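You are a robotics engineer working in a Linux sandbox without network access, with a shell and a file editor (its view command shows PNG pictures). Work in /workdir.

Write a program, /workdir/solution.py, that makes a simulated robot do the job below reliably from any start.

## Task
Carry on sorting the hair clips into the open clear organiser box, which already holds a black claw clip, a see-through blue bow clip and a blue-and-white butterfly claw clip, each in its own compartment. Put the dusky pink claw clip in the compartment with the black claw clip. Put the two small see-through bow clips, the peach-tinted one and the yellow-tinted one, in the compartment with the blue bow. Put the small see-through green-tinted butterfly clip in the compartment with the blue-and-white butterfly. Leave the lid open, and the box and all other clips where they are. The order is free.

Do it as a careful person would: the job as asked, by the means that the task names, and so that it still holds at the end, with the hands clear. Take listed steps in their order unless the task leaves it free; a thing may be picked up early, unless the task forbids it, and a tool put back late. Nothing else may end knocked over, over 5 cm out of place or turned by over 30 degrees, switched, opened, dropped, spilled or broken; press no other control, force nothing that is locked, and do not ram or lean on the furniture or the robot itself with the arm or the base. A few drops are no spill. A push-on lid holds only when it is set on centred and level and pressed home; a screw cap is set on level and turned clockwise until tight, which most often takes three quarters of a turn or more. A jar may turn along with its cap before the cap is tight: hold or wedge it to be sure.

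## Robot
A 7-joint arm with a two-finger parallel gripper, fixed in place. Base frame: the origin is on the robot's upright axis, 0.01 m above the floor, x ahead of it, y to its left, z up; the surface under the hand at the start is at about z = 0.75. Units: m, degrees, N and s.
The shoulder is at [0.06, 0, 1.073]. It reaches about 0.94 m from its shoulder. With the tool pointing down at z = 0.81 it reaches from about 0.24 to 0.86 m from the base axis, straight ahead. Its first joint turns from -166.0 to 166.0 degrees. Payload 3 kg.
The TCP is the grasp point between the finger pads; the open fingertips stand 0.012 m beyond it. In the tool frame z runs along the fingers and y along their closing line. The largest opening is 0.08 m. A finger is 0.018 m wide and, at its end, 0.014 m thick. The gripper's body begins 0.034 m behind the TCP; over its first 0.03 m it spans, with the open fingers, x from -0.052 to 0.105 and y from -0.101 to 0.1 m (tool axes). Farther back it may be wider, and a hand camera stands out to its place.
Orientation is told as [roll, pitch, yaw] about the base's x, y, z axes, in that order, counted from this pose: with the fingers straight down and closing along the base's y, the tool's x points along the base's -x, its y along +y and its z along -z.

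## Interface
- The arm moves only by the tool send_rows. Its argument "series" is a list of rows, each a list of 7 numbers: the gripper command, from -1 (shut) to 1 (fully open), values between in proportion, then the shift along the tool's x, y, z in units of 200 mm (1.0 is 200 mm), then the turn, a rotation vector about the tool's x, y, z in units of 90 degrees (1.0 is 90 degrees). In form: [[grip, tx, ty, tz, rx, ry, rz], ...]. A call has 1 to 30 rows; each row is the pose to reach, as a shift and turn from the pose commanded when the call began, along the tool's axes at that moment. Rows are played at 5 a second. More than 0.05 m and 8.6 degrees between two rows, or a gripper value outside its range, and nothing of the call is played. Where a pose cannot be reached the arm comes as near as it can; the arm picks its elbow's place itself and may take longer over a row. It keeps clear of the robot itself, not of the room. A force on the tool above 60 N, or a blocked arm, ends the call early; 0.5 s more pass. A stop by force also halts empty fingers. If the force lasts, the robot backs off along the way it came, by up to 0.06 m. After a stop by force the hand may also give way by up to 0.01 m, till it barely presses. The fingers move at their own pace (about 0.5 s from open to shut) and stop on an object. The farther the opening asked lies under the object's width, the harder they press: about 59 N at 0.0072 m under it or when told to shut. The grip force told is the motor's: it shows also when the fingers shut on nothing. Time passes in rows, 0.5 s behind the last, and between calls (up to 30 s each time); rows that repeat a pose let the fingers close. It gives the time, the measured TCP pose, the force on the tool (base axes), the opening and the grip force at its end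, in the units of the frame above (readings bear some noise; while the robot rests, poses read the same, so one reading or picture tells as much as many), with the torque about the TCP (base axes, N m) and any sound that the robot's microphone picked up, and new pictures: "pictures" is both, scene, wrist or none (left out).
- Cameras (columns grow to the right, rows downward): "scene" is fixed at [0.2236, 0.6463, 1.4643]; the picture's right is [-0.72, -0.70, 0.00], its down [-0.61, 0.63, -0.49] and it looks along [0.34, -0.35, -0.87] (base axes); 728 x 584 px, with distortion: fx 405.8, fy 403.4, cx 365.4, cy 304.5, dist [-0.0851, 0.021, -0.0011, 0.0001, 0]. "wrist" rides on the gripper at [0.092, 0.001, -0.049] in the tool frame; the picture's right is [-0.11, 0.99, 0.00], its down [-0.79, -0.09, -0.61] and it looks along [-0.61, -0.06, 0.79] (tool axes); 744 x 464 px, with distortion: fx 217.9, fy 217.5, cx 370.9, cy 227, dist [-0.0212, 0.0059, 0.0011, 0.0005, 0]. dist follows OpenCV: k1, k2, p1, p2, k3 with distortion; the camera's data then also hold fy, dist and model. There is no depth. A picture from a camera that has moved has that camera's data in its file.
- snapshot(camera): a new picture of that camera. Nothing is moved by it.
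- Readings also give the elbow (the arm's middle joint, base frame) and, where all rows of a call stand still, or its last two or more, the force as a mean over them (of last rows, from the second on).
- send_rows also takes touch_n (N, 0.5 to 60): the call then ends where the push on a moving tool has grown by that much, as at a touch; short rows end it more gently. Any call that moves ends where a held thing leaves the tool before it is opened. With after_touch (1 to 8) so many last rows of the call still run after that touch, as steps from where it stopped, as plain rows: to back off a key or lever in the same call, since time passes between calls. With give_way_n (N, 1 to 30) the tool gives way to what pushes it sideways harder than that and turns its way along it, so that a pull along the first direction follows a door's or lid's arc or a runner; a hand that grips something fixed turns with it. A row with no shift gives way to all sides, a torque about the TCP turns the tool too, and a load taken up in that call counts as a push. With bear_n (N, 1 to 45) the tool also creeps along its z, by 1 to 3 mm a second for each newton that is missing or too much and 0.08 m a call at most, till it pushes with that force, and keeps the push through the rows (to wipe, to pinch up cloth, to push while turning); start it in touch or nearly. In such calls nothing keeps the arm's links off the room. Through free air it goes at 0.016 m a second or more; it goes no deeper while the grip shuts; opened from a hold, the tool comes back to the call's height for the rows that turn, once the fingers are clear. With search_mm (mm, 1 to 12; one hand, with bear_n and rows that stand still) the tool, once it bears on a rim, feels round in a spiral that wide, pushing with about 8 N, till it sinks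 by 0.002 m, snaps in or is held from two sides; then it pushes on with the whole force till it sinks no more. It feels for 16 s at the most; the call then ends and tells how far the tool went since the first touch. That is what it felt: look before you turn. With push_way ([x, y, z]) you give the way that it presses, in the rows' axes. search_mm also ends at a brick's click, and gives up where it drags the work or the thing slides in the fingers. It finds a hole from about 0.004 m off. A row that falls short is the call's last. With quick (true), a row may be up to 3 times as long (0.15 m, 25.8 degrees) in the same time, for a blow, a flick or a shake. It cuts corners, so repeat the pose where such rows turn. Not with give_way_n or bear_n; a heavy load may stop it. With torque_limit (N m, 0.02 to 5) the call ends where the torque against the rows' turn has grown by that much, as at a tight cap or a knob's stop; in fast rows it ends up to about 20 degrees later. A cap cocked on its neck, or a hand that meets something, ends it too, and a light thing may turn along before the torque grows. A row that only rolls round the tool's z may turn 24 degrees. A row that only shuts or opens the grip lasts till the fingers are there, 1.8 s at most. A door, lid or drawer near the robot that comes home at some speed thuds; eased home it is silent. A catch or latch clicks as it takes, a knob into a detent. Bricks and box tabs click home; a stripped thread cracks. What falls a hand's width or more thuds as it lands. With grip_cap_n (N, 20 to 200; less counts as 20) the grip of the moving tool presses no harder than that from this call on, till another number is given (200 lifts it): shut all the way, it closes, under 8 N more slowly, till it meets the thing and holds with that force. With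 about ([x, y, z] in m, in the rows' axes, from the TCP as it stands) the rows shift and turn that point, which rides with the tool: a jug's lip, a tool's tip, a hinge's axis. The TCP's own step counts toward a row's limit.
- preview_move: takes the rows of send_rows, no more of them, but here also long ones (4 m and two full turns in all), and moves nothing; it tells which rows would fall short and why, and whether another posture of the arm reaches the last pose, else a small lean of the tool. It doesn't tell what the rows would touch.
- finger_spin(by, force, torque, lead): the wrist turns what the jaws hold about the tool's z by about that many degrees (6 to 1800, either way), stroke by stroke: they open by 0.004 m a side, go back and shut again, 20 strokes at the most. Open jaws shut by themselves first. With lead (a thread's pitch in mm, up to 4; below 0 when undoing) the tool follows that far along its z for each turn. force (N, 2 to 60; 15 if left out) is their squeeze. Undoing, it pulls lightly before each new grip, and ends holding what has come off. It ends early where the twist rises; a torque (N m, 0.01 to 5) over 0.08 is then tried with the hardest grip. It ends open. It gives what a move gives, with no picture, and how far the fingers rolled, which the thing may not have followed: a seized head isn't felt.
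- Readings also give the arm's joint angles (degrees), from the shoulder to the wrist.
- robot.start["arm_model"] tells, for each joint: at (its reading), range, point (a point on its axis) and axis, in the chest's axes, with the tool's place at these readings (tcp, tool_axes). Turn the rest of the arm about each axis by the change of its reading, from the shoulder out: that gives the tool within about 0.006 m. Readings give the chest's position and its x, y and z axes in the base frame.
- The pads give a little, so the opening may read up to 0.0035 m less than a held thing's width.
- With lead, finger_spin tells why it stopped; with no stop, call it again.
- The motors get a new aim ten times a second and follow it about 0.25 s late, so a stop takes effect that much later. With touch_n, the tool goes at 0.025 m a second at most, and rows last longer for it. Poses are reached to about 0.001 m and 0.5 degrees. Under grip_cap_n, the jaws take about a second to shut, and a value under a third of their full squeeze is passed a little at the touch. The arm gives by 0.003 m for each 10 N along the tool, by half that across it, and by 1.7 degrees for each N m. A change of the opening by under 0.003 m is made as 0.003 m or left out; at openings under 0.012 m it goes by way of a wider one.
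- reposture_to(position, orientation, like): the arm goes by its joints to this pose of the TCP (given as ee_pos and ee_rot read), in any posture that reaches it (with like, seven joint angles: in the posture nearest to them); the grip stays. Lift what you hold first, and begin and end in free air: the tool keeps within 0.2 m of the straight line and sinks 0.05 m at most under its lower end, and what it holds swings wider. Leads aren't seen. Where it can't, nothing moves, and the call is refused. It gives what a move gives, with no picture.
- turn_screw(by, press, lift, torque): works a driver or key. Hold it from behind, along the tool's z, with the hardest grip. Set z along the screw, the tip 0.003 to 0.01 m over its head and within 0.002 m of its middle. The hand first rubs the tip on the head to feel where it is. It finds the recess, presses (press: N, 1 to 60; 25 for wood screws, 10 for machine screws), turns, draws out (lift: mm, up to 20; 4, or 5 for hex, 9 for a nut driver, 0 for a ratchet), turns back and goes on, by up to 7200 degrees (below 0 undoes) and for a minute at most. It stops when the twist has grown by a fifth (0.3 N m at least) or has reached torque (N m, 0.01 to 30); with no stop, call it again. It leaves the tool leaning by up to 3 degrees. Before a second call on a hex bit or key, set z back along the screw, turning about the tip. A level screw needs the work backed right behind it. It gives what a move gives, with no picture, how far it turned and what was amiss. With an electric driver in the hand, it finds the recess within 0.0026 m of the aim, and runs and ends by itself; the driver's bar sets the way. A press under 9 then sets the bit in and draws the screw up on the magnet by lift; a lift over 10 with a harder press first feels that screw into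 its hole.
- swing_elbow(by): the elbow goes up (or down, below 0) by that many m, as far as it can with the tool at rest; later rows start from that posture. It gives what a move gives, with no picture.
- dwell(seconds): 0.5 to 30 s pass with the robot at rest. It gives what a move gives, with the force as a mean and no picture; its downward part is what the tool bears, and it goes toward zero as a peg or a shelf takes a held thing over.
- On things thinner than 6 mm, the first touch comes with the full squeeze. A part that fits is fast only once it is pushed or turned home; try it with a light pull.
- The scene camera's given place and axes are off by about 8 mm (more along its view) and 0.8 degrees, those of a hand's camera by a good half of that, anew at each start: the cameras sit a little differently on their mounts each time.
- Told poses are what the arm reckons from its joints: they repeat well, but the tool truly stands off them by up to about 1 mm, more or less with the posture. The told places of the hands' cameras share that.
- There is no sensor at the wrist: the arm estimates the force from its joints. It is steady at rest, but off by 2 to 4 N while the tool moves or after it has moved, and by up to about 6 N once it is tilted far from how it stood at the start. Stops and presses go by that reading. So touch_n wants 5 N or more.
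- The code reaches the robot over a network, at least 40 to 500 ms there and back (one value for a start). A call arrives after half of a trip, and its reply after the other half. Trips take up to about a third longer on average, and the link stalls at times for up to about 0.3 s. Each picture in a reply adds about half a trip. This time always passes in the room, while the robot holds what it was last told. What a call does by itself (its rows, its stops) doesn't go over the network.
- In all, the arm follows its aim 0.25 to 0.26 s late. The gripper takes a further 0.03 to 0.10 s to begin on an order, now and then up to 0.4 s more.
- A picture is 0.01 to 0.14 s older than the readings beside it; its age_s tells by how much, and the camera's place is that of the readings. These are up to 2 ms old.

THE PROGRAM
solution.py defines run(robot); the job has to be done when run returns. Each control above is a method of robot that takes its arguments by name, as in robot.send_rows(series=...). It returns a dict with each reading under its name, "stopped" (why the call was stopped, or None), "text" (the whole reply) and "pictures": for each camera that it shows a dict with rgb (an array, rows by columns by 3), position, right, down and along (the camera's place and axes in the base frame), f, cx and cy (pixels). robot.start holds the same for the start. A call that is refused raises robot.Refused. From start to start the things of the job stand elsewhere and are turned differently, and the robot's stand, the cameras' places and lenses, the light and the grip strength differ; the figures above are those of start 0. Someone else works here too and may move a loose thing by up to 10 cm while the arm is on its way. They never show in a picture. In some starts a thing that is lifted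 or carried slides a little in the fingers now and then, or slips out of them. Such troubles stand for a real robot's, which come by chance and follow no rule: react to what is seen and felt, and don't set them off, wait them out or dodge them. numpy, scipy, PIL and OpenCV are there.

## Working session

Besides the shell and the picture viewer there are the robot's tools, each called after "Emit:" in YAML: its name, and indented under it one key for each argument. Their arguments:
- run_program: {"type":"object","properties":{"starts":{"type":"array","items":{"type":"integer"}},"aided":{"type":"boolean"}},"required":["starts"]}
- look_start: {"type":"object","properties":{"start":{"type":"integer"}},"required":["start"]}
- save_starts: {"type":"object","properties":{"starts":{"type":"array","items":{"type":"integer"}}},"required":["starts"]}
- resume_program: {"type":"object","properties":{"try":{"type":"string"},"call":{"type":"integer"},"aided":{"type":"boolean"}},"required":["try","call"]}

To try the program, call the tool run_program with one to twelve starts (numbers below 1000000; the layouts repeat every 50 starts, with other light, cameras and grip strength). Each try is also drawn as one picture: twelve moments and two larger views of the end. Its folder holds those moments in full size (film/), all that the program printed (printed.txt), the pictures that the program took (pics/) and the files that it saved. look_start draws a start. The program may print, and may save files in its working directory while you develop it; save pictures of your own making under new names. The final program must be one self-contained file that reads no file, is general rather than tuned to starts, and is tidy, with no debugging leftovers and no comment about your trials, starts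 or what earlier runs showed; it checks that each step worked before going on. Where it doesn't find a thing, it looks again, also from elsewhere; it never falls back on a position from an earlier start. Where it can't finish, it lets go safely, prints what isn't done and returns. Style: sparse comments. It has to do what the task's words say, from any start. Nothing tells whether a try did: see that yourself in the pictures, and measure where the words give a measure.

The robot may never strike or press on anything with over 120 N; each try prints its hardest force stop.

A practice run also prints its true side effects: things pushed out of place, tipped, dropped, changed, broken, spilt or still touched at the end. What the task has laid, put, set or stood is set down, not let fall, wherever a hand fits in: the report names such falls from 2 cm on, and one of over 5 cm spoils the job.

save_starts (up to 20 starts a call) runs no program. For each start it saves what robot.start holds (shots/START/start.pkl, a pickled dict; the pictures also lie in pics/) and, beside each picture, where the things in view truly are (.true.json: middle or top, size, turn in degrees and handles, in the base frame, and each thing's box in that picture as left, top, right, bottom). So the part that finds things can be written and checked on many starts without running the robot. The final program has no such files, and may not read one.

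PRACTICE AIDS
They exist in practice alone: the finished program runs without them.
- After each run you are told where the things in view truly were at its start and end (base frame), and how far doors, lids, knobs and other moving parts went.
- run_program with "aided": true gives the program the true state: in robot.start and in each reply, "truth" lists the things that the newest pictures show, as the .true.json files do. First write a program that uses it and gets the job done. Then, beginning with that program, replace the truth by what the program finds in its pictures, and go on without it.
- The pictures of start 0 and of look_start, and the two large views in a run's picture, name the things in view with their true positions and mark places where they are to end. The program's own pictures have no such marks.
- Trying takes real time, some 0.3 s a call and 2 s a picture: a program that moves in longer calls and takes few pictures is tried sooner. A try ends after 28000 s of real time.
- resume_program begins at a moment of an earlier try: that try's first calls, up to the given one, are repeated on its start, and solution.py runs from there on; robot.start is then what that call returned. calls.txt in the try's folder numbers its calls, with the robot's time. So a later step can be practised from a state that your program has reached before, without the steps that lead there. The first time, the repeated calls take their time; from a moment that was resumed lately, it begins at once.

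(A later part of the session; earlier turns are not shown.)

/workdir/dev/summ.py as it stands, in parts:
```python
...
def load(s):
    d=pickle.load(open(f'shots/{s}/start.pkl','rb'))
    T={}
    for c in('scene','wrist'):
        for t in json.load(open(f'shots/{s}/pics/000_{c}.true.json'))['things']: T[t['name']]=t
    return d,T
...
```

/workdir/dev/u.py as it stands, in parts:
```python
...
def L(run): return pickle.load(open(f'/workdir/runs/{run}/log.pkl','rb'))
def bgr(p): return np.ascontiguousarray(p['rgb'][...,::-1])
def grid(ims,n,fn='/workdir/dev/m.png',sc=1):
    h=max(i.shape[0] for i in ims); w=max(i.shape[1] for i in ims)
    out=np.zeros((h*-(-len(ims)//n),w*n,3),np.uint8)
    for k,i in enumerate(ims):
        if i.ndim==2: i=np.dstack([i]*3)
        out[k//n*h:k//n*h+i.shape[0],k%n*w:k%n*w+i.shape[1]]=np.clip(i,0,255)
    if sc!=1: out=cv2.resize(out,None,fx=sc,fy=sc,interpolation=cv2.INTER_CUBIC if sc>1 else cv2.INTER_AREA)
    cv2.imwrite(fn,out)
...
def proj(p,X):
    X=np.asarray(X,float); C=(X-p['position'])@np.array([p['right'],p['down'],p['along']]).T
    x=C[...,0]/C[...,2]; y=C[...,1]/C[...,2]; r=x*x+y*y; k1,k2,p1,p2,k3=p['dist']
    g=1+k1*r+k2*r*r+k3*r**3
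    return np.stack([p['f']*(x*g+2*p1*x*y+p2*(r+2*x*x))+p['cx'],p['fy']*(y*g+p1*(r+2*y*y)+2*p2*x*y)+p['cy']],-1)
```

```bash
cd /workdir && cat src/a_head.py src/b_view.py && cat dev/lib.py dev/u.py dev/t4.py
```

```text
"""Sort four hair clips into the compartments of the organiser box that hold their like."""
import itertools

import cv2
import numpy as np
from scipy import ndimage
from scipy.optimize import least_squares
from scipy.spatial.transform import Rotation

UP = np.array([0.0, 0.0, 1.0])
TOOL_DOWN = np.diag([-1.0, 1.0, -1.0])
SHOULDER = np.array([0.06, 0.0, 1.073])
TIP = 0.012


def turn(axis, degrees):
    return Rotation.from_euler(axis, degrees, degrees=True).as_matrix()


def wrap(angle, period=360.0):
    return (angle + period / 2) % period - period / 2


def heading(degrees):
    return np.array([np.cos(np.radians(degrees)), np.sin(np.radians(degrees)), 0.0])


def bearing(p):
    return np.degrees(np.arctan2(p[1] - SHOULDER[1], p[0] - SHOULDER[0]))


def radius(p):
    return np.hypot(p[0] - SHOULDER[0], p[1] - SHOULDER[1])


def polar(r, degrees, z):
    return at_height(SHOULDER + r * heading(degrees), z)


def at_height(p, z):
    return np.array([p[0], p[1], z], float)


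def apart(p, q):
    return float(np.hypot(p[0] - q[0], p[1] - q[1]))


def corners(*spans):
    return np.array(list(itertools.product(*spans)), float)


def blur(image, sigma):
    return cv2.GaussianBlur(image, (0, 0), sigma)


# ---------------------------------------------------------------- pictures

PAD_CORNER = np.array([0.00875, 0.0100, TIP])
PAD_EDGES = np.array([[[0.00875, 0.002, TIP], [0.00875, 0.009, TIP]],
                      [[0.00875, 0.0100, 0.011], [0.00875, 0.0110, -0.002]],
                      [[-0.00875, 0.008, -0.004], [-0.00875, 0.002, -0.004]]])


def finger_parts(width):
    """Corner points of convex pieces of both fingers, in the tool frame."""
    parts = []
    for side in (-1, 1):
        pad = corners((-0.009, 0.009), (0.0, 0.015), (-0.007, TIP))
        shank = np.vstack([corners((-0.009, 0.009), (0.006, 0.015), [-0.004]),
                           corners((-0.0105, 0.0105), (0.011, 0.0265), (-0.021, -0.036))])
        parts += [(part + [0, width / 2, 0]) * [1, side, 1] for part in (pad, shank)]
    return parts


class View:
    """A wrist picture. `mount` is the shared correction of the camera's told place and axes."""

    def __init__(self, picture, tcp, axes, width, mount):
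        self.rgb = np.asarray(picture["rgb"])
        self.told_place = np.array(picture["position"], float)
        self.told_axes = np.array([picture["right"], picture["down"], picture["along"]], float).T
        self.focal = np.array([picture["f"], picture.get("fy", picture["f"])], float)
        self.middle = np.array([picture["cx"], picture["cy"]], float)
        self.dist = np.array(picture.get("dist", np.zeros(5)), float)
        self.tcp, self.tool_axes, self.width, self.mount = tcp, axes, width, mount
        self.clear = self.clear_of_hand()

    def pose(self):
        return (self.told_place + self.told_axes @ self.mount[:3],
                self.told_axes @ Rotation.from_rotvec(self.mount[3:]).as_matrix())

    def project(self, points):
        place, axes = self.pose()
        local = (np.asarray(points) - place) @ axes
        depth = np.maximum(local[..., 2], 1e-4)
        x, y = local[..., 0] / depth, local[..., 1] / depth
        r2 = np.minimum(x * x + y * y, 6.0)
        k1, k2, p1, p2, k3 = self.dist
        gain = 1 + r2 * (k1 + r2 * (k2 + r2 * k3))
        near = r2 < 6.0
        u = x * gain + near * (2 * p1 * x * y + p2 * (r2 + 2 * x * x))
        v = y * gain + near * (2 * p2 * x * y + p1 * (r2 + 2 * y * y))
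        return np.stack([u, v], -1) * self.focal + self.middle

    def clear_of_hand(self):
        mask = np.ones(self.rgb.shape[:2], np.uint8)
        body = corners((-0.02, 0.02), (-0.102, 0.102), (-0.034, -0.06))
        for part in finger_parts(self.width) + [body]:
            pixels = self.project(self.tcp + part @ self.tool_axes.T)
            cv2.fillConvexPoly(mask, cv2.convexHull(np.clip(pixels, -9999, 9999).astype(np.int32)), 0)
        margin = int(self.focal[0] * (0.025 if self.mount.any() else 0.09))
        return cv2.erode(mask, np.ones((2 * margin + 1,) * 2, np.uint8))

    def sample(self, points, image=None):
        """Values of the picture at a 2-D array of points, and where they are really seen."""
        pixels = np.clip(self.project(points), -9, 9999).astype(np.float32)
        image = self.rgb.astype(np.float32) if image is None else image
        values = cv2.remap(image, pixels, None, cv2.INTER_LINEAR, borderMode=cv2.BORDER_REPLICATE)
        return values, cv2.remap(self.clear, pixels, None, cv2.INTER_NEAREST) > 0


class Sheet:
    """A level square grid of points; its columns run along `yaw`."""

    def __init__(self, centre, half, step, yaw=0.0):
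        self.centre, self.step = np.array(centre, float), step
        self.half = int(round(half / step))
        self.axes = np.array([heading(yaw), heading(yaw + 90)])
        self.size = 2 * self.half + 1

    def point(self, cell):
        return self.centre + (np.asarray(cell, float) - self.half) * self.step @ self.axes

    def cell(self, point):
        return (np.asarray(point) - self.centre) @ self.axes.T / self.step + self.half

    def points(self):
        return self.point(np.stack(np.meshgrid(np.arange(self.size), np.arange(self.size)), -1))


def landmarks(view, desk):
    """Distinct spots of the picture laid flat on the desk: their points and descriptors."""
    place, axes = view.pose()
    height = place[2] - desk
    sheet = Sheet(at_height(place + 0.8 * height * axes[:, 2], desk), 1.7 * height, height / view.focal[0])
    flat, seen = view.sample(sheet.points())
    grey = np.sqrt(flat.mean(-1))
    grey = np.clip(grey * 170 / np.median(grey[seen]), 0, 255).astype(np.uint8)
    mask = cv2.erode(seen.astype(np.uint8), np.ones((11, 11), np.uint8))
    spots, descriptors = cv2.SIFT_create(1500, contrastThreshold=0.02).detectAndCompute(grey, mask)
    small = [k for k, spot in enumerate(spots) if spot.size < 12]
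    if not small:
        return np.zeros((0, 3)), np.zeros((0, 128))
    descriptors = np.sqrt(descriptors[small] / descriptors[small].sum(1, keepdims=True))
    return sheet.point(np.array([spots[k].pt for k in small]) - 0.25), descriptors


def pad_corners(views):
    """The outer tip corner of each dark finger pad: its place in the first view, and its pixel."""
    view = views[0]
    same = [v.rgb.mean(-1) for v in views if abs(v.width - view.width) < 0.0003]
    grey = blur(np.log(np.percentile(same, 60, axis=0) + 8).astype(np.float32), 0.7)
    slopes = np.gradient(grey)[::-1]
    along = np.linspace(0, 1, 10)[:, None, None]
    edges = (PAD_EDGES[:, 0] + along * (PAD_EDGES[:, 1] - PAD_EDGES[:, 0]))
    places, pixels = [], []
    for side in (-1, 1):
        outline, corner = (view.tcp + ((part + [0, view.width / 2, 0]) * [1, side, 1]) @ view.tool_axes.T
                           for part in (edges, PAD_CORNER))
        line = view.project(outline)
        outward = np.gradient(line, axis=0)[..., ::-1] * [side, -side]
        outward /= np.linalg.norm(outward, axis=-1, keepdims=True)
        shift = np.zeros(2)
        for span, step in ((0.12 * view.focal[0], 1.0), (1.0, 0.1)):
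            shifts = shift + corners(*[np.arange(-span, span, step)] * 2)
            spots = np.moveaxis(line + shifts[:, None, None], -1, 0)[::-1]
            rise = sum(ndimage.map_coordinates(slopes[k], spots, order=1 if step == 1 else 3) * outward[..., k]
                       for k in (0, 1))
            shift = shifts[np.tanh(rise / 0.25).sum((1, 2)).argmax()]
        places.append(corner)
        pixels.append(view.project(corner) + shift)
    return np.array(places), np.array(pixels)


class Calibration:
    """Finds the wrist camera's mount from the finger pads and from spots seen in several pictures."""

    SPREAD = np.array([0.004] * 3 + [0.007] * 3)

    def __init__(self, views, desk):
        self.view, self.mount = views[0], views[0].mount
        self.rays = np.zeros((0, 2, 3))
        for _ in range(2):
            self.pads = pad_corners(views)
            self.solve(30.0)
        for view in views:
            view.clear = view.clear_of_hand()
        self.match(views, desk)
        for scale in (3.0, 0.7):
            self.solve(scale)

    def match(self, views, desk):
        marks = [landmarks(view, desk) for view in views]
        index, rays = [], [self.rays]
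        for i, j in itertools.combinations(range(len(views)), 2):
            (p, dp), (q, dq) = marks[i], marks[j]
            if min(len(p), len(q)) < 2:
                continue
            unlike = np.sqrt(np.maximum(2 - 2 * dp @ dq.T, 0))
            unlike[np.linalg.norm(p[:, None] - q, axis=2) > 0.05] = 0.8
            best, two = unlike.argmin(1), np.partition(unlike, 1, axis=1)
            good = (two[:, 0] < np.minimum(0.85 * two[:, 1], 0.55)) & (unlike.argmin(0)[best] == np.arange(len(p)))
            (place_i, axes_i), (place_j, axes_j) = views[i].pose(), views[j].pose()
            rays.append(np.stack([(p[good] - place_i) @ axes_i, (q[best[good]] - place_j) @ axes_j], 1))
            index += [(i, j)] * int(good.sum())
        index, rays = np.array(index, int).reshape(-1, 2), np.concatenate(rays)
        self.rays = rays / np.linalg.norm(rays, axis=2, keepdims=True)
        self.places = np.array([view.told_place for view in views])[index]
        self.axes = np.array([view.told_axes for view in views])[index]

    def meet(self):
        """For each pair of rays: their miss in pixels, where they meet, and their angle's sine squared."""
        origin = self.places + self.axes @ self.mount[:3]
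        way = np.einsum("nkij,nkj->nki", self.axes @ Rotation.from_rotvec(self.mount[3:]).as_matrix(), self.rays)
        base, normal = origin[:, 1] - origin[:, 0], np.cross(way[:, 0], way[:, 1])
        levers = np.cross(base[:, None], way)
        miss = (base * normal).sum(1) / (np.linalg.norm(levers, axis=(1, 2)) + 1e-9) * self.view.focal[0]
        sine2 = (normal ** 2).sum(1) + 1e-9
        return miss, origin[:, 0] + way[:, 0] * ((levers[:, 1] * normal).sum(1) / sine2)[:, None], sine2

    def errors(self, mount):
        self.mount[:] = mount
        pads = (self.view.project(self.pads[0]) - self.pads[1]).ravel()
        return np.r_[np.tile(pads, 25), 0.4 * mount / self.SPREAD, self.meet()[0] if len(self.rays) else []]

    def solve(self, scale):
        self.errors(least_squares(self.errors, self.mount.copy(), loss="cauchy", f_scale=scale, x_scale=self.SPREAD).x)

    def spots(self):
        miss, spots, sine2 = self.meet()
        return spots[(np.abs(miss) < 1.0) & (sine2 > 0.04)]

import glob,sys
sys.path.insert(0,'/workdir/dev')
from u import *
for _f in sorted(glob.glob('/workdir/src/*.py')): exec(compile(open(_f).read(),_f,'exec'))
def views(log):
    m=np.zeros(6); V=[]
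    for p in log:
        if p['cam']!='wrist': continue
        v=View(p,p['p'],p['R'],p.get('w',.08),m); v.tag=p['tag']; v.truth={t['name']:t for t in p.get('truth') or []}; V.append(v)
    return V
import numpy as np, cv2, pickle, glob, json, os
def L(run): return pickle.load(open(f'/workdir/runs/{run}/log.pkl','rb'))
def bgr(p): return np.ascontiguousarray(p['rgb'][...,::-1])
def grid(ims,n,fn='/workdir/dev/m.png',sc=1):
    h=max(i.shape[0] for i in ims); w=max(i.shape[1] for i in ims)
    out=np.zeros((h*-(-len(ims)//n),w*n,3),np.uint8)
    for k,i in enumerate(ims):
        if i.ndim==2: i=np.dstack([i]*3)
        out[k//n*h:k//n*h+i.shape[0],k%n*w:k%n*w+i.shape[1]]=np.clip(i,0,255)
    if sc!=1: out=cv2.resize(out,None,fx=sc,fy=sc,interpolation=cv2.INTER_CUBIC if sc>1 else cv2.INTER_AREA)
    cv2.imwrite(fn,out)
def TT(log):
    T={}
    for p in log:
        for t in p.get('truth') or []: T[t['name']]=t
    return T
def proj(p,X):
    X=np.asarray(X,float); C=(X-p['position'])@np.array([p['right'],p['down'],p['along']]).T
    x=C[...,0]/C[...,2]; y=C[...,1]/C[...,2]; r=x*x+y*y; k1,k2,p1,p2,k3=p['dist']
    g=1+k1*r+k2*r*r+k3*r**3
    return np.stack([p['f']*(x*g+2*p1*x*y+p2*(r+2*x*x))+p['cx'],p['fy']*(y*g+p1*(r+2*y*y)+2*p2*x*y)+p['cy']],-1)
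from lib import *
np.set_printoptions(precision=2,suppress=True,linewidth=170)
def lines(g):
    pitch,ht,hf,wf,lf=g; S=[];K=[]
    for k in range(-2,3):
        for a,b in((-.04,-.012),(-.012,.012),(.012,.04)):
            S.append([[k*pitch,a,ht],[k*pitch,b,ht]]);K.append(0)
        S.append([[k*pitch,-.038,hf],[k*pitch,-.005,hf]]);K.append(1)
    for s in(-1,1):
        for a in np.arange(-.1,.09,.04): S.append([[a,s*wf,hf],[a+.04,s*wf,hf]]);K.append(2)
        S.append([[s*lf,-.035,hf],[s*lf,0,hf]]);K.append(3)
    return np.array(S),np.array(K)
def world(S,b): return S@turn('z',b[3]).T+b[:3]
for run in sys.argv[1:]:
  for freef in (0,1):
    l=L(run); T=TT(l); bt=T['clear organiser box']; zt=bt['foot_top_z'][0]
    V=views(l); C=Calibration(V,.76); m=C.mount; m0=m.copy(); f0=V[0].focal.copy()
    G=[np.log(v.rgb.mean(-1).astype(np.float32)+8) for v in V]
    x=np.r_[bt['centre'][:2],bt['yaw'],.038,.05,0.001,.0465,.109,m,0]; x[:2]+=.003*heading(bt['yaw']+90)[:2]
    def setx(x):
        m[:]=x[8:14]
        for v in V: v.focal=f0*(1+x[14]*freef)
        S,K=lines(x[3:8]); return world(S,np.r_[x[:2],zt,x[2]]),K
    for span in (.004,.003,.002,.002):
        W,K=setx(x); obs=[]
        for v,g in zip(V,G):
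            t=np.linspace(0,1,24)[None,:,None]; P=W[:,:1]+t*(W[:,1:]-W[:,:1]); uv=v.project(P); _,seen=v.sample(P,g)
            d=uv[:,-1]-uv[:,0]; n=d[:,::-1]*[1,-1]/np.linalg.norm(d,axis=1,keepdims=True)
            px=v.focal[0]/((P.mean(1)-v.pose()[0])@v.pose()[1][:,2])
            o=np.arange(-60,61)*.0001
            Q=uv[:,:,None]+n[:,None,None]*(o[None,None,:,None]*px[:,None,None,None])
            prof=ndimage.map_coordinates(g,[Q[...,1],Q[...,0]],order=1,mode='nearest')
            r=np.median(-ndimage.gaussian_filter1d(prof,6,axis=2,order=2)*36,axis=1); r[:,abs(o)>span]=-1
            k=r.argmax(1); ok=seen.all(1)&(r.max(1)>.01)&(abs(o[k])<span-.0002)
            obs.append((ok,v.project(W.mean(1))+n*(o[k]*px)[:,None],n,px))
        def res(x,split=False):
            W,K=setx(x); R=[(((v.project(W.mean(1))-q)*n).sum(1)/px*1e3)[ok] for v,(ok,q,n,px) in zip(V,obs)]
            return R if split else np.r_[np.concatenate(R),x[14]*.01,x[8:14]*.1]
        x=least_squares(res,x,loss='cauchy',f_scale=.3,x_scale='jac').x
    R=res(x,True); v=V[0]
    print(run,'d',(x[:2]-bt['centre'][:2])@np.array([heading(x[2])[:2],heading(x[2]+90)[:2]]).T*1e3,'yaw %.2f'%(x[2]-bt['yaw']),'geom',x[3:8]*1e3,'f%.4f'%x[14],'dm(tool)',v.tool_axes.T@v.told_axes@(m-m0)[:3]*1e3,np.degrees(m-m0)[3:])
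    print('    med',np.array([np.median(abs(r)) for r in R]),'pads px',(v.project(C.pads[0])-C.pads[1]).ravel())
```

```bash
cd /workdir && cat dev/ex7.py dev/summ.py
```

```text
def run(robot):
    a=Arm(robot,260,900)
    T=truth(robot.start)
    def out(*x): print(*x,file=open('state.txt','a'))
    cs=np.array([T[f'organiser box {k} compartment']['top'] for k in('first','fifth')])
    U=cs[1]-cs[0]; U/=np.linalg.norm(U); V=np.array([-U[1],U[0],0]); C=cs.mean(0)+.01875*U-.003*Z
    yaw=np.degrees(np.arctan2(U[1],U[0])); ztrue=C[2]
    def state(tag,names):
        N=truth(a.shot(tag)); T.update(N); s='%.0fs '%a.o['clock']+tag
        for n in ['clear organiser box','blue bow']+names:
            t=N.get(n+' hair clip',N.get(n))
            if t: d=t['centre']-C; s+=' | %s %.0f %.0f %.0f y%.0f t%d'%(n[:5],d@U*1e3,d@V*1e3,(t['centre'][2]-ztrue)*1e3,wrap(t['yaw']-yaw),t['tilt'])
        out(s)
    def held(tag,n):
        N=truth(a.shot(tag)); T.update(N); t=N.get(n+' hair clip')
        out('   ',tag,n,a.o['width'],a.o['grip_force'],(a.o['stopped'] or '')[:70],t and (np.round(a.R.T@(t['centre']-a.p)*1e3),t['tilt']),a.o.get('sound'))
        return a.o['width']>.01 and not a.o['stopped']
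    p=(np.array(T['peach bow hair clip']['centre'])*[1,1,0]+[0,0,C[2]+.02])-.045*V
    a.jaws(.002); a.go(p+.05*Z,0,0); a.go(p); a.go(p-.015*Z,step=.002,touch_n=5); zt=a.p[2]-.0122; a.go(p+.05*Z); out('zt',zt-ztrue)
    for n,k,hg,u,v,h in PLAN:
      for tr in range(3):
        c=np.array(T[n+' hair clip']['centre']); a.grip=.3; a.go(np.r_[c[:2],zt+.1],0,0); T.update(truth(a.shot('look')))
        t=T[n+' hair clip']; c=np.array(t['centre'])
        if 'claw' in n: c=c+.0015*np.array([-np.sin(np.radians(t['yaw'])),np.cos(np.radians(t['yaw'])),0])
        c[2]=zt+.012+hg
        spin=wrap(t['yaw']+k-90-az(c)-50,180)+50
        a.go(c+.07*Z,spin,0); a.go(c+.005*Z,step=.02); a.go(c,spin,0)
        o=a.jaws(0,6,grip_cap_n=20); w=o['width']; held('shut',n)
        a.go(np.r_[c[:2],zt+.08],step=.02)
        if not held('lift',n): continue
        p=C+u*U+v*V; p[2]=zt+.08; sp=wrap(yaw-az(p)-90,180)+90
        a.go(p,sp,0,step=.025)
        if not held('over',n): continue
        p[2]=zt+.012+h
        a.go(p+.004*Z,sp,0,step=.005,touch_n=5); a.go(p,sp,0); state('down v%.4f h%.4f'%((a.p-C)@V,a.p[2]-zt-.012),[n])
        a.jaws(w+.003); state('open',[n]); a.go(p+.09*Z,step=.01); state('up',[n])
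        a.take(robot.dwell(seconds=15)); state('wait',[n])
        break
    a.save()
PLAN=[('peach bow',90,.003,-.01875,-.0055,.019),('yellow bow',90,.003,-.01875,-.010,.027),('green butterfly',90,.003,.05625,-.016,.037),('pink claw',0,.013,-.09375,-.007,.036)]
import json,pickle,sys,numpy as np
def load(s):
    d=pickle.load(open(f'shots/{s}/start.pkl','rb'))
    T={}
    for c in('scene','wrist'):
        for t in json.load(open(f'shots/{s}/pics/000_{c}.true.json'))['things']: T[t['name']]=t
    return d,T
if __name__=='__main__':
  names=set()
  for s in range(30):
    d,T=load(s); names|=set(T)
    def pol(n):
        if n not in T: return '    -    '
        p=T[n].get('centre',T[n].get('top')); x,y=p[0]-.06,p[1]
        return f'{np.hypot(x,y):.2f}@{np.degrees(np.arctan2(y,x)):4.0f}'
    e=d['ee_pos']
    b=T.get('organiser box first compartment',{})
    print(f'{s:2d} ee {np.degrees(np.arctan2(e[1],e[0]-.06)):4.0f}',*[pol(n) for n in ['organiser box first compartment','organiser box fifth compartment','pink claw hair clip','peach bow hair clip','yellow bow hair clip','green butterfly hair clip']],'boxyaw',b.get('yaw'),'clawyaw',T.get('pink claw hair clip',{}).get('yaw'),'z',b.get('top',[0,0,0])[2],'f',d['pictures']['wrist']['f'], 'scdir %.0f'%np.degrees(np.arctan2(*d['pictures']['scene']['along'][1::-1])))
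  print(sorted(names))
```

View /workdir/start0/pics/000_scene.png

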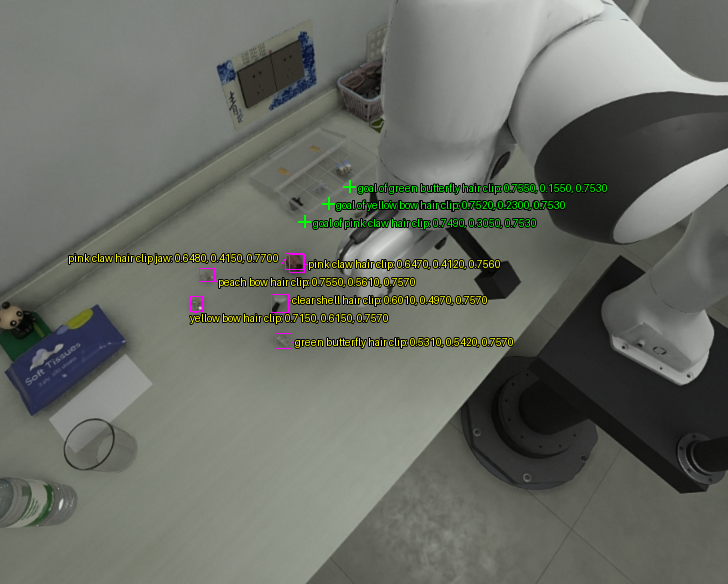

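View /workdir/start0/pics/000_wrist.png

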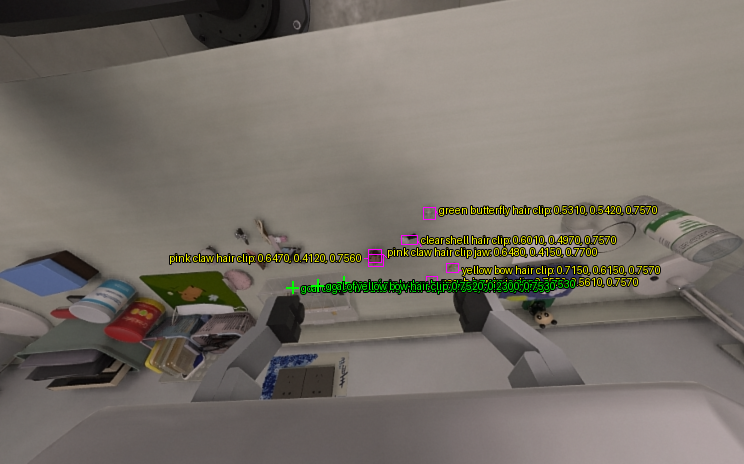

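```bash
cd /workdir && python3 dev/summ.py; cat shots/3/pics/000_wrist.true.json | head -c 5000
```

```text
 0 ee   56 0.75@  24 0.71@  13 0.72@  35 0.89@  39 0.90@  43 0.72@  49 boxyaw -88.0 clawyaw -25.0 z 0.753 f 217.9 scdir -46
 1 ee   34 0.75@  17 0.70@   6 0.68@  27 0.56@  42 0.50@  28 0.73@  39 boxyaw -101.0 clawyaw -18.0 z 0.764 f 221.9 scdir -46
 2 ee   -8 0.80@  23 0.76@  13 0.75@  33 0.70@  38 0.70@  46 0.78@  45 boxyaw -88.0 clawyaw -27.0 z 0.759 f 243.6 scdir 47
 3 ee    4 0.73@  19 0.69@   7 0.69@  26 0.61@  24 0.51@  33 0.45@  27 boxyaw -92.0 clawyaw -27.0 z 0.757 f 224.9 scdir -18
 4 ee   56 0.74@  18 0.73@   7 0.76@  28 0.68@  30 0.70@  36 0.84@  36 boxyaw -80.0 clawyaw -31.0 z 0.755 f 298.6 scdir -78
 5 ee  -96 0.75@ -71 0.74@ -82 0.71@ -63 0.60@ -52 0.52@ -73     -     boxyaw -171.0 clawyaw -99.0 z 0.768 f 239.7 scdir -80
 6 ee  -17 0.70@  12 0.68@  -1 0.67@  20 0.47@  18 0.55@  14 0.75@  28 boxyaw -91.0 clawyaw -23.0 z 0.766 f 286.7 scdir -56
 7 ee   59 0.66@  13 0.71@   1 0.61@  23 0.53@  27 0.70@  31 0.80@  35 boxyaw -65.0 clawyaw -24.0 z 0.771 f 283.9 scdir 49
 8 ee  -37 0.71@   5 0.71@  -7 0.65@  15 0.44@  16 0.71@  15 0.68@  26 boxyaw -88.0 clawyaw -22.0 z 0.757 f 217.8 scdir 95
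 9 ee   39 0.78@  18 0.77@   7 0.75@  28 0.81@  30 0.54@  18 0.69@  30 boxyaw -80.0 clawyaw -18.0 z 0.76 f 264.5 scdir 47
10 ee  -17 0.73@  22 0.71@  10 0.71@  33 0.62@  37 0.61@  46 0.76@  47 boxyaw -82.0 clawyaw -21.0 z 0.761 f 249.9 scdir -43
11 ee   73 0.77@  25     -     0.73@  38 0.62@  35 0.53@  38 0.66@  31 boxyaw -98.0 clawyaw -12.0 z 0.765 f 251.8 scdir 75
12 ee  -18 0.75@  19 0.71@   7 0.70@  29 0.66@  38 0.64@  34 0.79@  37 boxyaw -93.0 clawyaw -16.0 z 0.754 f 339.5 scdir -28
13 ee   52 0.78@  31 0.75@  20 0.74@  42 0.62@  41 0.91@  52 0.84@  48 boxyaw -77.0 clawyaw -18.0 z 0.771 f 237.5 scdir 2
14 ee   68 0.77@  22 0.71@  11 0.69@  33 0.64@  34 0.87@  43 0.77@  44 boxyaw -96.0 clawyaw -34.0 z 0.756 f 224.7 scdir -79
15 ee  -76 0.75@ -70 0.73@ -82 0.72@ -57 0.76@ -47 0.45@ -88 0.54@ -55 boxyaw -173.0 clawyaw -114.0 z 0.772 f 272.1 scdir -71
16 ee  -17 0.74@  26     -     0.70@  38 0.65@  30 0.43@  31 0.57@  43 boxyaw -97.0 clawyaw -16.0 z 0.758 f 265.1 scdir -64
17 ee   67 0.75@  31 0.72@  19 0.75@  42 0.59@  44 0.90@  47 0.76@  53 boxyaw -79.0 clawyaw -14.0 z 0.763 f 222.0 scdir -94
18 ee   25 0.79@  41 0.84@  30 0.75@  50 0.59@  33 0.62@  64 0.84@  62 boxyaw -38.0 clawyaw 10.0 z 0.77 f 246.7 scdir -13
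19 ee   65 0.73@  21 0.66@  10 0.67@  33 0.58@  37 0.55@  28 0.79@  43 boxyaw -100.0 clawyaw -29.0 z 0.77 f 196.2 scdir -94
20 ee  -60 0.78@ -25 0.73@ -36 0.73@ -17 0.73@  -2 0.69@ -22 0.67@ -13 boxyaw -137.0 clawyaw -70.0 z 0.768 f 277.4 scdir -71
21 ee  -59 0.77@ -33 0.77@ -44 0.71@ -24 0.66@ -22 0.66@ -28 0.47@ -44 boxyaw -129.0 clawyaw -68.0 z 0.761 f 239.3 scdir -106
22 ee  -27 0.80@ -25 0.75@ -36 0.73@ -16 0.65@ -13 0.56@ -15 0.89@  -6 boxyaw -139.0 clawyaw -71.0 z 0.758 f 269.9 scdir 35
23 ee    8 0.76@  10 0.74@  -1 0.69@  19 0.68@  35 0.60@  32 0.77@  31 boxyaw -94.0 clawyaw -15.0 z 0.769 f 237.5 scdir -36
24 ee   57 0.72@  19 0.68@   7 0.71@  30 0.49@  25 0.89@  40 0.84@  42 boxyaw -92.0 clawyaw -20.0 z 0.766 f 237.2 scdir -102
25 ee   42 0.77@  29 0.72@  18 0.75@  38 0.70@  50 0.90@  45 0.66@  41 boxyaw -88.0 clawyaw -16.0 z 0.764 f 263.4 scdir -36
26 ee   36 0.64@  -1 0.69@ -13 0.60@   8 0.58@  26 0.72@  29 0.65@  16 boxyaw -78.0 clawyaw -17.0 z 0.769 f 228.3 scdir 46
27 ee  -63 0.75@ -65 0.72@ -77 0.72@ -55 0.61@ -49 0.60@ -42 0.79@ -50 boxyaw -171.0 clawyaw -102.0 z 0.757 f 251.1 scdir 112
28 ee   20 0.71@   0 0.69@ -12 0.63@  11 0.55@  29 0.41@  12 0.76@  21 boxyaw -104.0 clawyaw -28.0 z 0.753 f 226.8 scdir -66
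29 ee   69 0.76@  13 0.74@   2 0.69@  20 0.76@  18 0.60@  36 0.59@  23 boxyaw -88.0 clawyaw -32.0 z 0.756 f 209.8 scdir -94
['black flat hair clip', 'black flat hair clip jaw', 'blue flat hair clip', 'blue flat hair clip jaw', 'blue gift box lid', 'blue star hair clip', 'blue star hair clip jaw', 'clear shell hair clip', 'cotton bud tub', 'cotton bud tub lid', 'cream spotted bow hair clip', 'cream spotted bow hair clip jaw', 'frosted flat hair clip jaw', 'green butterfly hair clip', 'lid', 'lilac flower hair clip', 'long pale pink hair clip', 'organiser box fifth compartment', 'organiser box first compartment', 'organiser box third compartment', 'peach bow hair clip', 'pink bear hair clip', 'pink claw hair clip', 'pink claw hair clip jaw', 'pink flat hair clip', 'pink flat hair clip jaw', 'pink plush', 'pink plush hair clip', 'pink plush hair clip jaw', 'silver bow hair clip', 'tumbler', 'water bottle', 'white plush rabbit', 'yellow bow hair clip']
{"time_s": 0.0, "things": [{"name": "pink claw hair clip", "centre": [0.678, 0.3, 0.761], "size": [0.037, 0.016, 0.032], "yaw": -27.0, "tilt": 104, "foot_top_z": [0.749, 0.773], "box": [461, 238, 475, 250]}, {"name": "organiser box first compartment", "top": [0.748, 0.238, 0.757], "size": [0.036, 0.09], "yaw": -92.0}, {"name": "peach bow hair clip", "centre": [0.616, 0.243, 0.761], "size": [0.03, 0.026, 0.01], "yaw": -9.0, "tilt": 0, "foot_top_z": [0.756, 0.766], "box": [446, 221, 459, 231]}, {"name": "organiser box third compartment", "top": [0.746, 0.163, 0.757], "size": [0.036, 0.09], "yaw": -92.0}, {"name": "green butterfly hair clip", "centre": [0.459, 0.206, 0.761], "size": [0.032, 0.022, 0.01], "yaw": 113.0, "tilt": 0, "foot_top_z": [0.756, 0.766], "box": [443, 153, 461, 168]}, {"name": "organiser box fifth compartment",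 "top": [0.743, 0.088, 0.757], "size": [0.036, 0.09], "yaw": -92.0}, {"name": "yellow bow hair clip", "centre": [0.493, 0.276, 0.761], "size": [0.033, 0.025, 0.01], "yaw": 133.0, "tilt": 0, "foot_top_z": [0.756, 0.766], "box": [473, 168, 490, 183]}, {"name": "silver bow hair clip", "centre": [0.517, 0.001, 0.761], "size": [0.05, 0.03, 0.011], "yaw": -19.0, "tilt": 0, "foot_top_z": [0.756, 0.767], "box": [338, 178, 353, 199]}, {"name": "cream spotted bow hair clip", "centre": [0.526, 0.066, 0.763], "size": [0.075, 0.028, 0.011], "yaw": 2.0, "tilt": 33, "foot_top_z": [0.751, 0.775], "box": [371, 176, 382, 208]}, {"name": "pink bear hair clip", "centre": [0.551, 0.099, 0.762], "size": [0.028, 0.018, 0.012], "yaw": -87.0, "tilt": 0, "foot_top_z": [0.756, 0.768], "box": [385, 200, 399, 208]}, {"name": "long pale pink hair clip", "centre": [0.572, 0.08, 0.761], "size": [0.07, 0.012, 0.009], "yaw": 3.0, "tilt": 0, "foot_top_z": [0.756, 0.765], "box": [380, 197, 385, 224]}, {"name": "lilac flower hair clip", "centre": [0.601, 0.08, 0.767], "size": [0.03, 0.027, 0.011], "yaw": 14.0, "tilt": 6, "foot_top_z": [0.76, 0.775], "box": [377, 219, 388, 228]}, {"name": "white plush rabbit", "centre": [0.581, -0.094, 0.771], "corners": [[0.612, -0.095, 0.767], [0.562, -0.081, 0.773], [0.56, -0.098, 0.77], [0.607, -0.113, 0.768]], "top_z": 0.782, "box": [291, 210, 309, 232]}, {"name": "pink flat hair clip jaw", "centre": [0.611, 0.007, 0.766], "handles": [[0.627, -0.007, 0.773]], "moves": "turns", "axis": [0.65, 0.75, -0.06], "pivot": [0.62, -0.001, 0.767], "now": -0.0, "shut_open": [0.0, 26.0], "box": [341, 217, 359, 238]}, {"name": "blue star hair clip", "centre": [0.588, 0.106, 0.761], "size": [0.037, 0.021, 0.01], "yaw": -98.0, "tilt": 21, "foot_top_z": [0.753, 0.77], "box": [387, 214,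 403, 221]}, {"name": "pink flat hair clip", "centre": [0.605, 0.011, 0.761], "size": [0.064, 0.021, 0.002], "yaw": 140.0, "tilt": 10, "foot_top_z": [0.754, 0.768], "box": [341, 213, 361, 235]}]}
```

```bash
cd /workdir && python3 -c "
import sys; sys.path.insert(0,'dev')
from u import *
from summ import load
ims=[]
for s in (2,7,8,13,18,22):
    d,T=load(s); ims.append(bgr(d['pictures']['scene']))
grid(ims,3,sc=.75)
for s in range(30):
    d,T=load(s)
    if 'water bottle' in T and s<6: print(s,T['water bottle'],T.get('tumbler'))
l=L('007_start10'); print([p['tag'] for p in l])
"
```

```text
['peach bow hair clip above', 'peach bow hair clip held', 'peach bow hair clip after', 'peach bow hair clip above', 'peach bow hair clip held', 'peach bow hair clip after', 'yellow bow hair clip above', 'yellow bow hair clip held', 'yellow bow hair clip after', 'yellow bow hair clip above', 'yellow bow hair clip held', 'yellow bow hair clip after', 'green butterfly hair clip above', 'green butterfly hair clip held', 'green butterfly hair clip after', 'green butterfly hair clip above', 'green butterfly hair clip held', 'green butterfly hair clip after', 'pink claw hair clip above', 'pink claw hair clip held', 'pink claw hair clip after', 'pink claw hair clip above', 'pink claw hair clip held', 'pink claw hair clip after']
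```

View /workdir/dev/m.png

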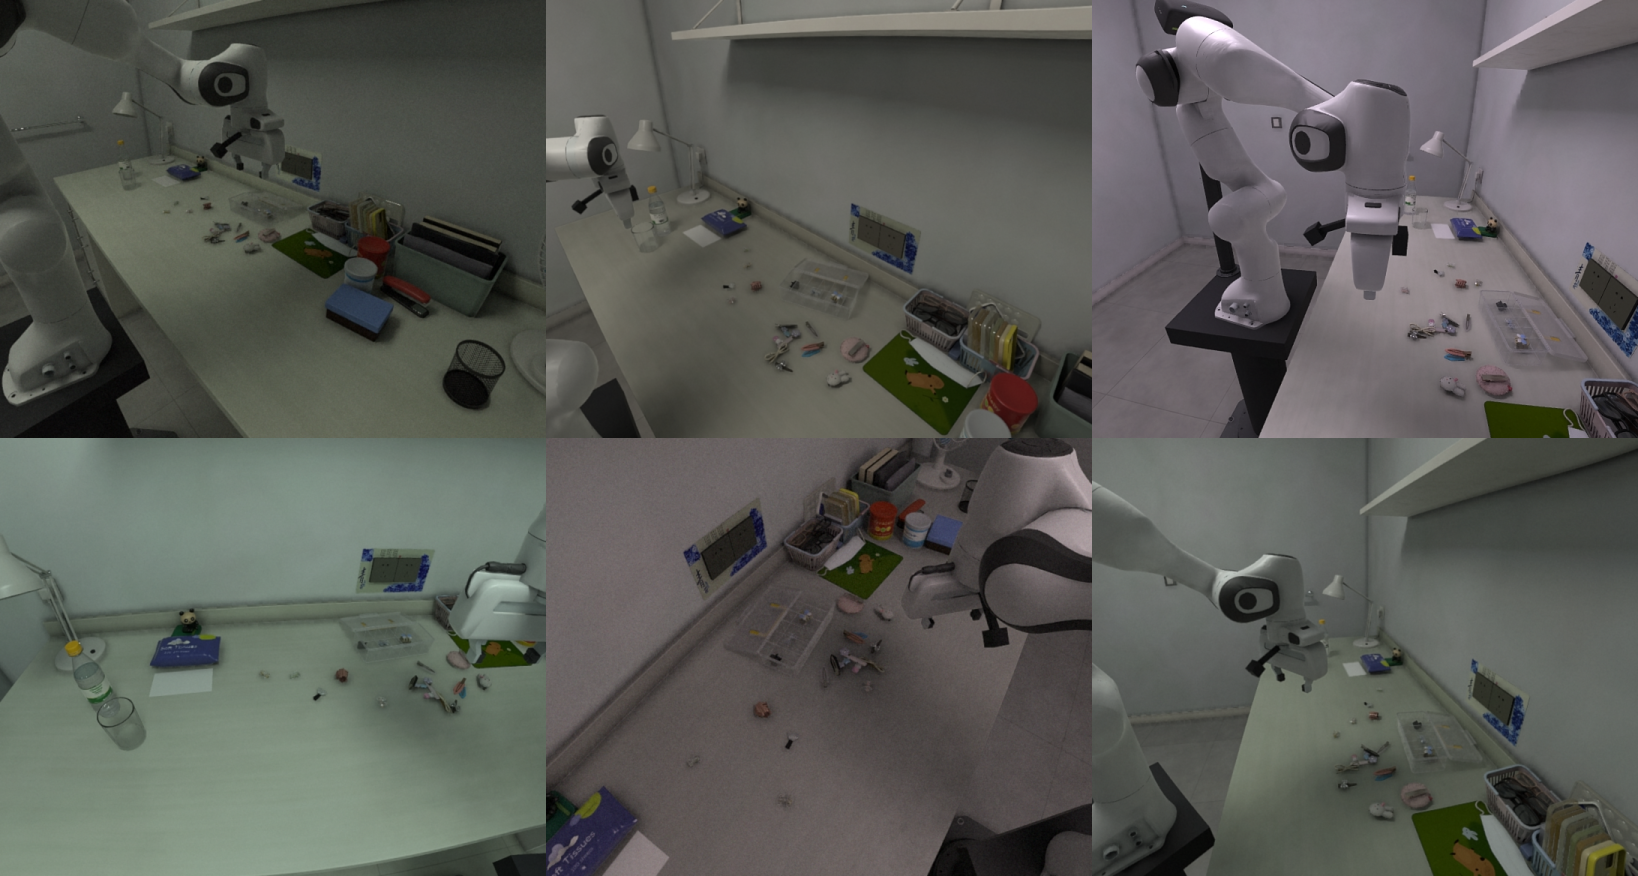

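```bash
cd /workdir && python3 -c "
import sys; sys.path.insert(0,'dev')
from u import *
l=L('007_start10'); ims=[]
for p in l:
    if p['tag'].endswith('after'): continue
    n=p['tag'].rsplit(' ',1)[0]; t={t['name']:t for t in p['truth']}.get(n)
    if not t: continue
    u,v=proj(p,t['centre']); d=np.linalg.norm(t['centre']-np.array(p['position'])); h=int(.03*p['f']/d)
    c=cv2.getRectSubPix(bgr(p),(2*h,2*h),(float(u),float(v))); c=cv2.resize(c,(380,380),interpolation=cv2.INTER_CUBIC); cv2.putText(c,'%s %.2f'%(p['tag'],d),(2,12),0,.45,(0,0,255)); ims.append(c*1.3)
grid(ims,4)
"
```

```text
(no output)
```

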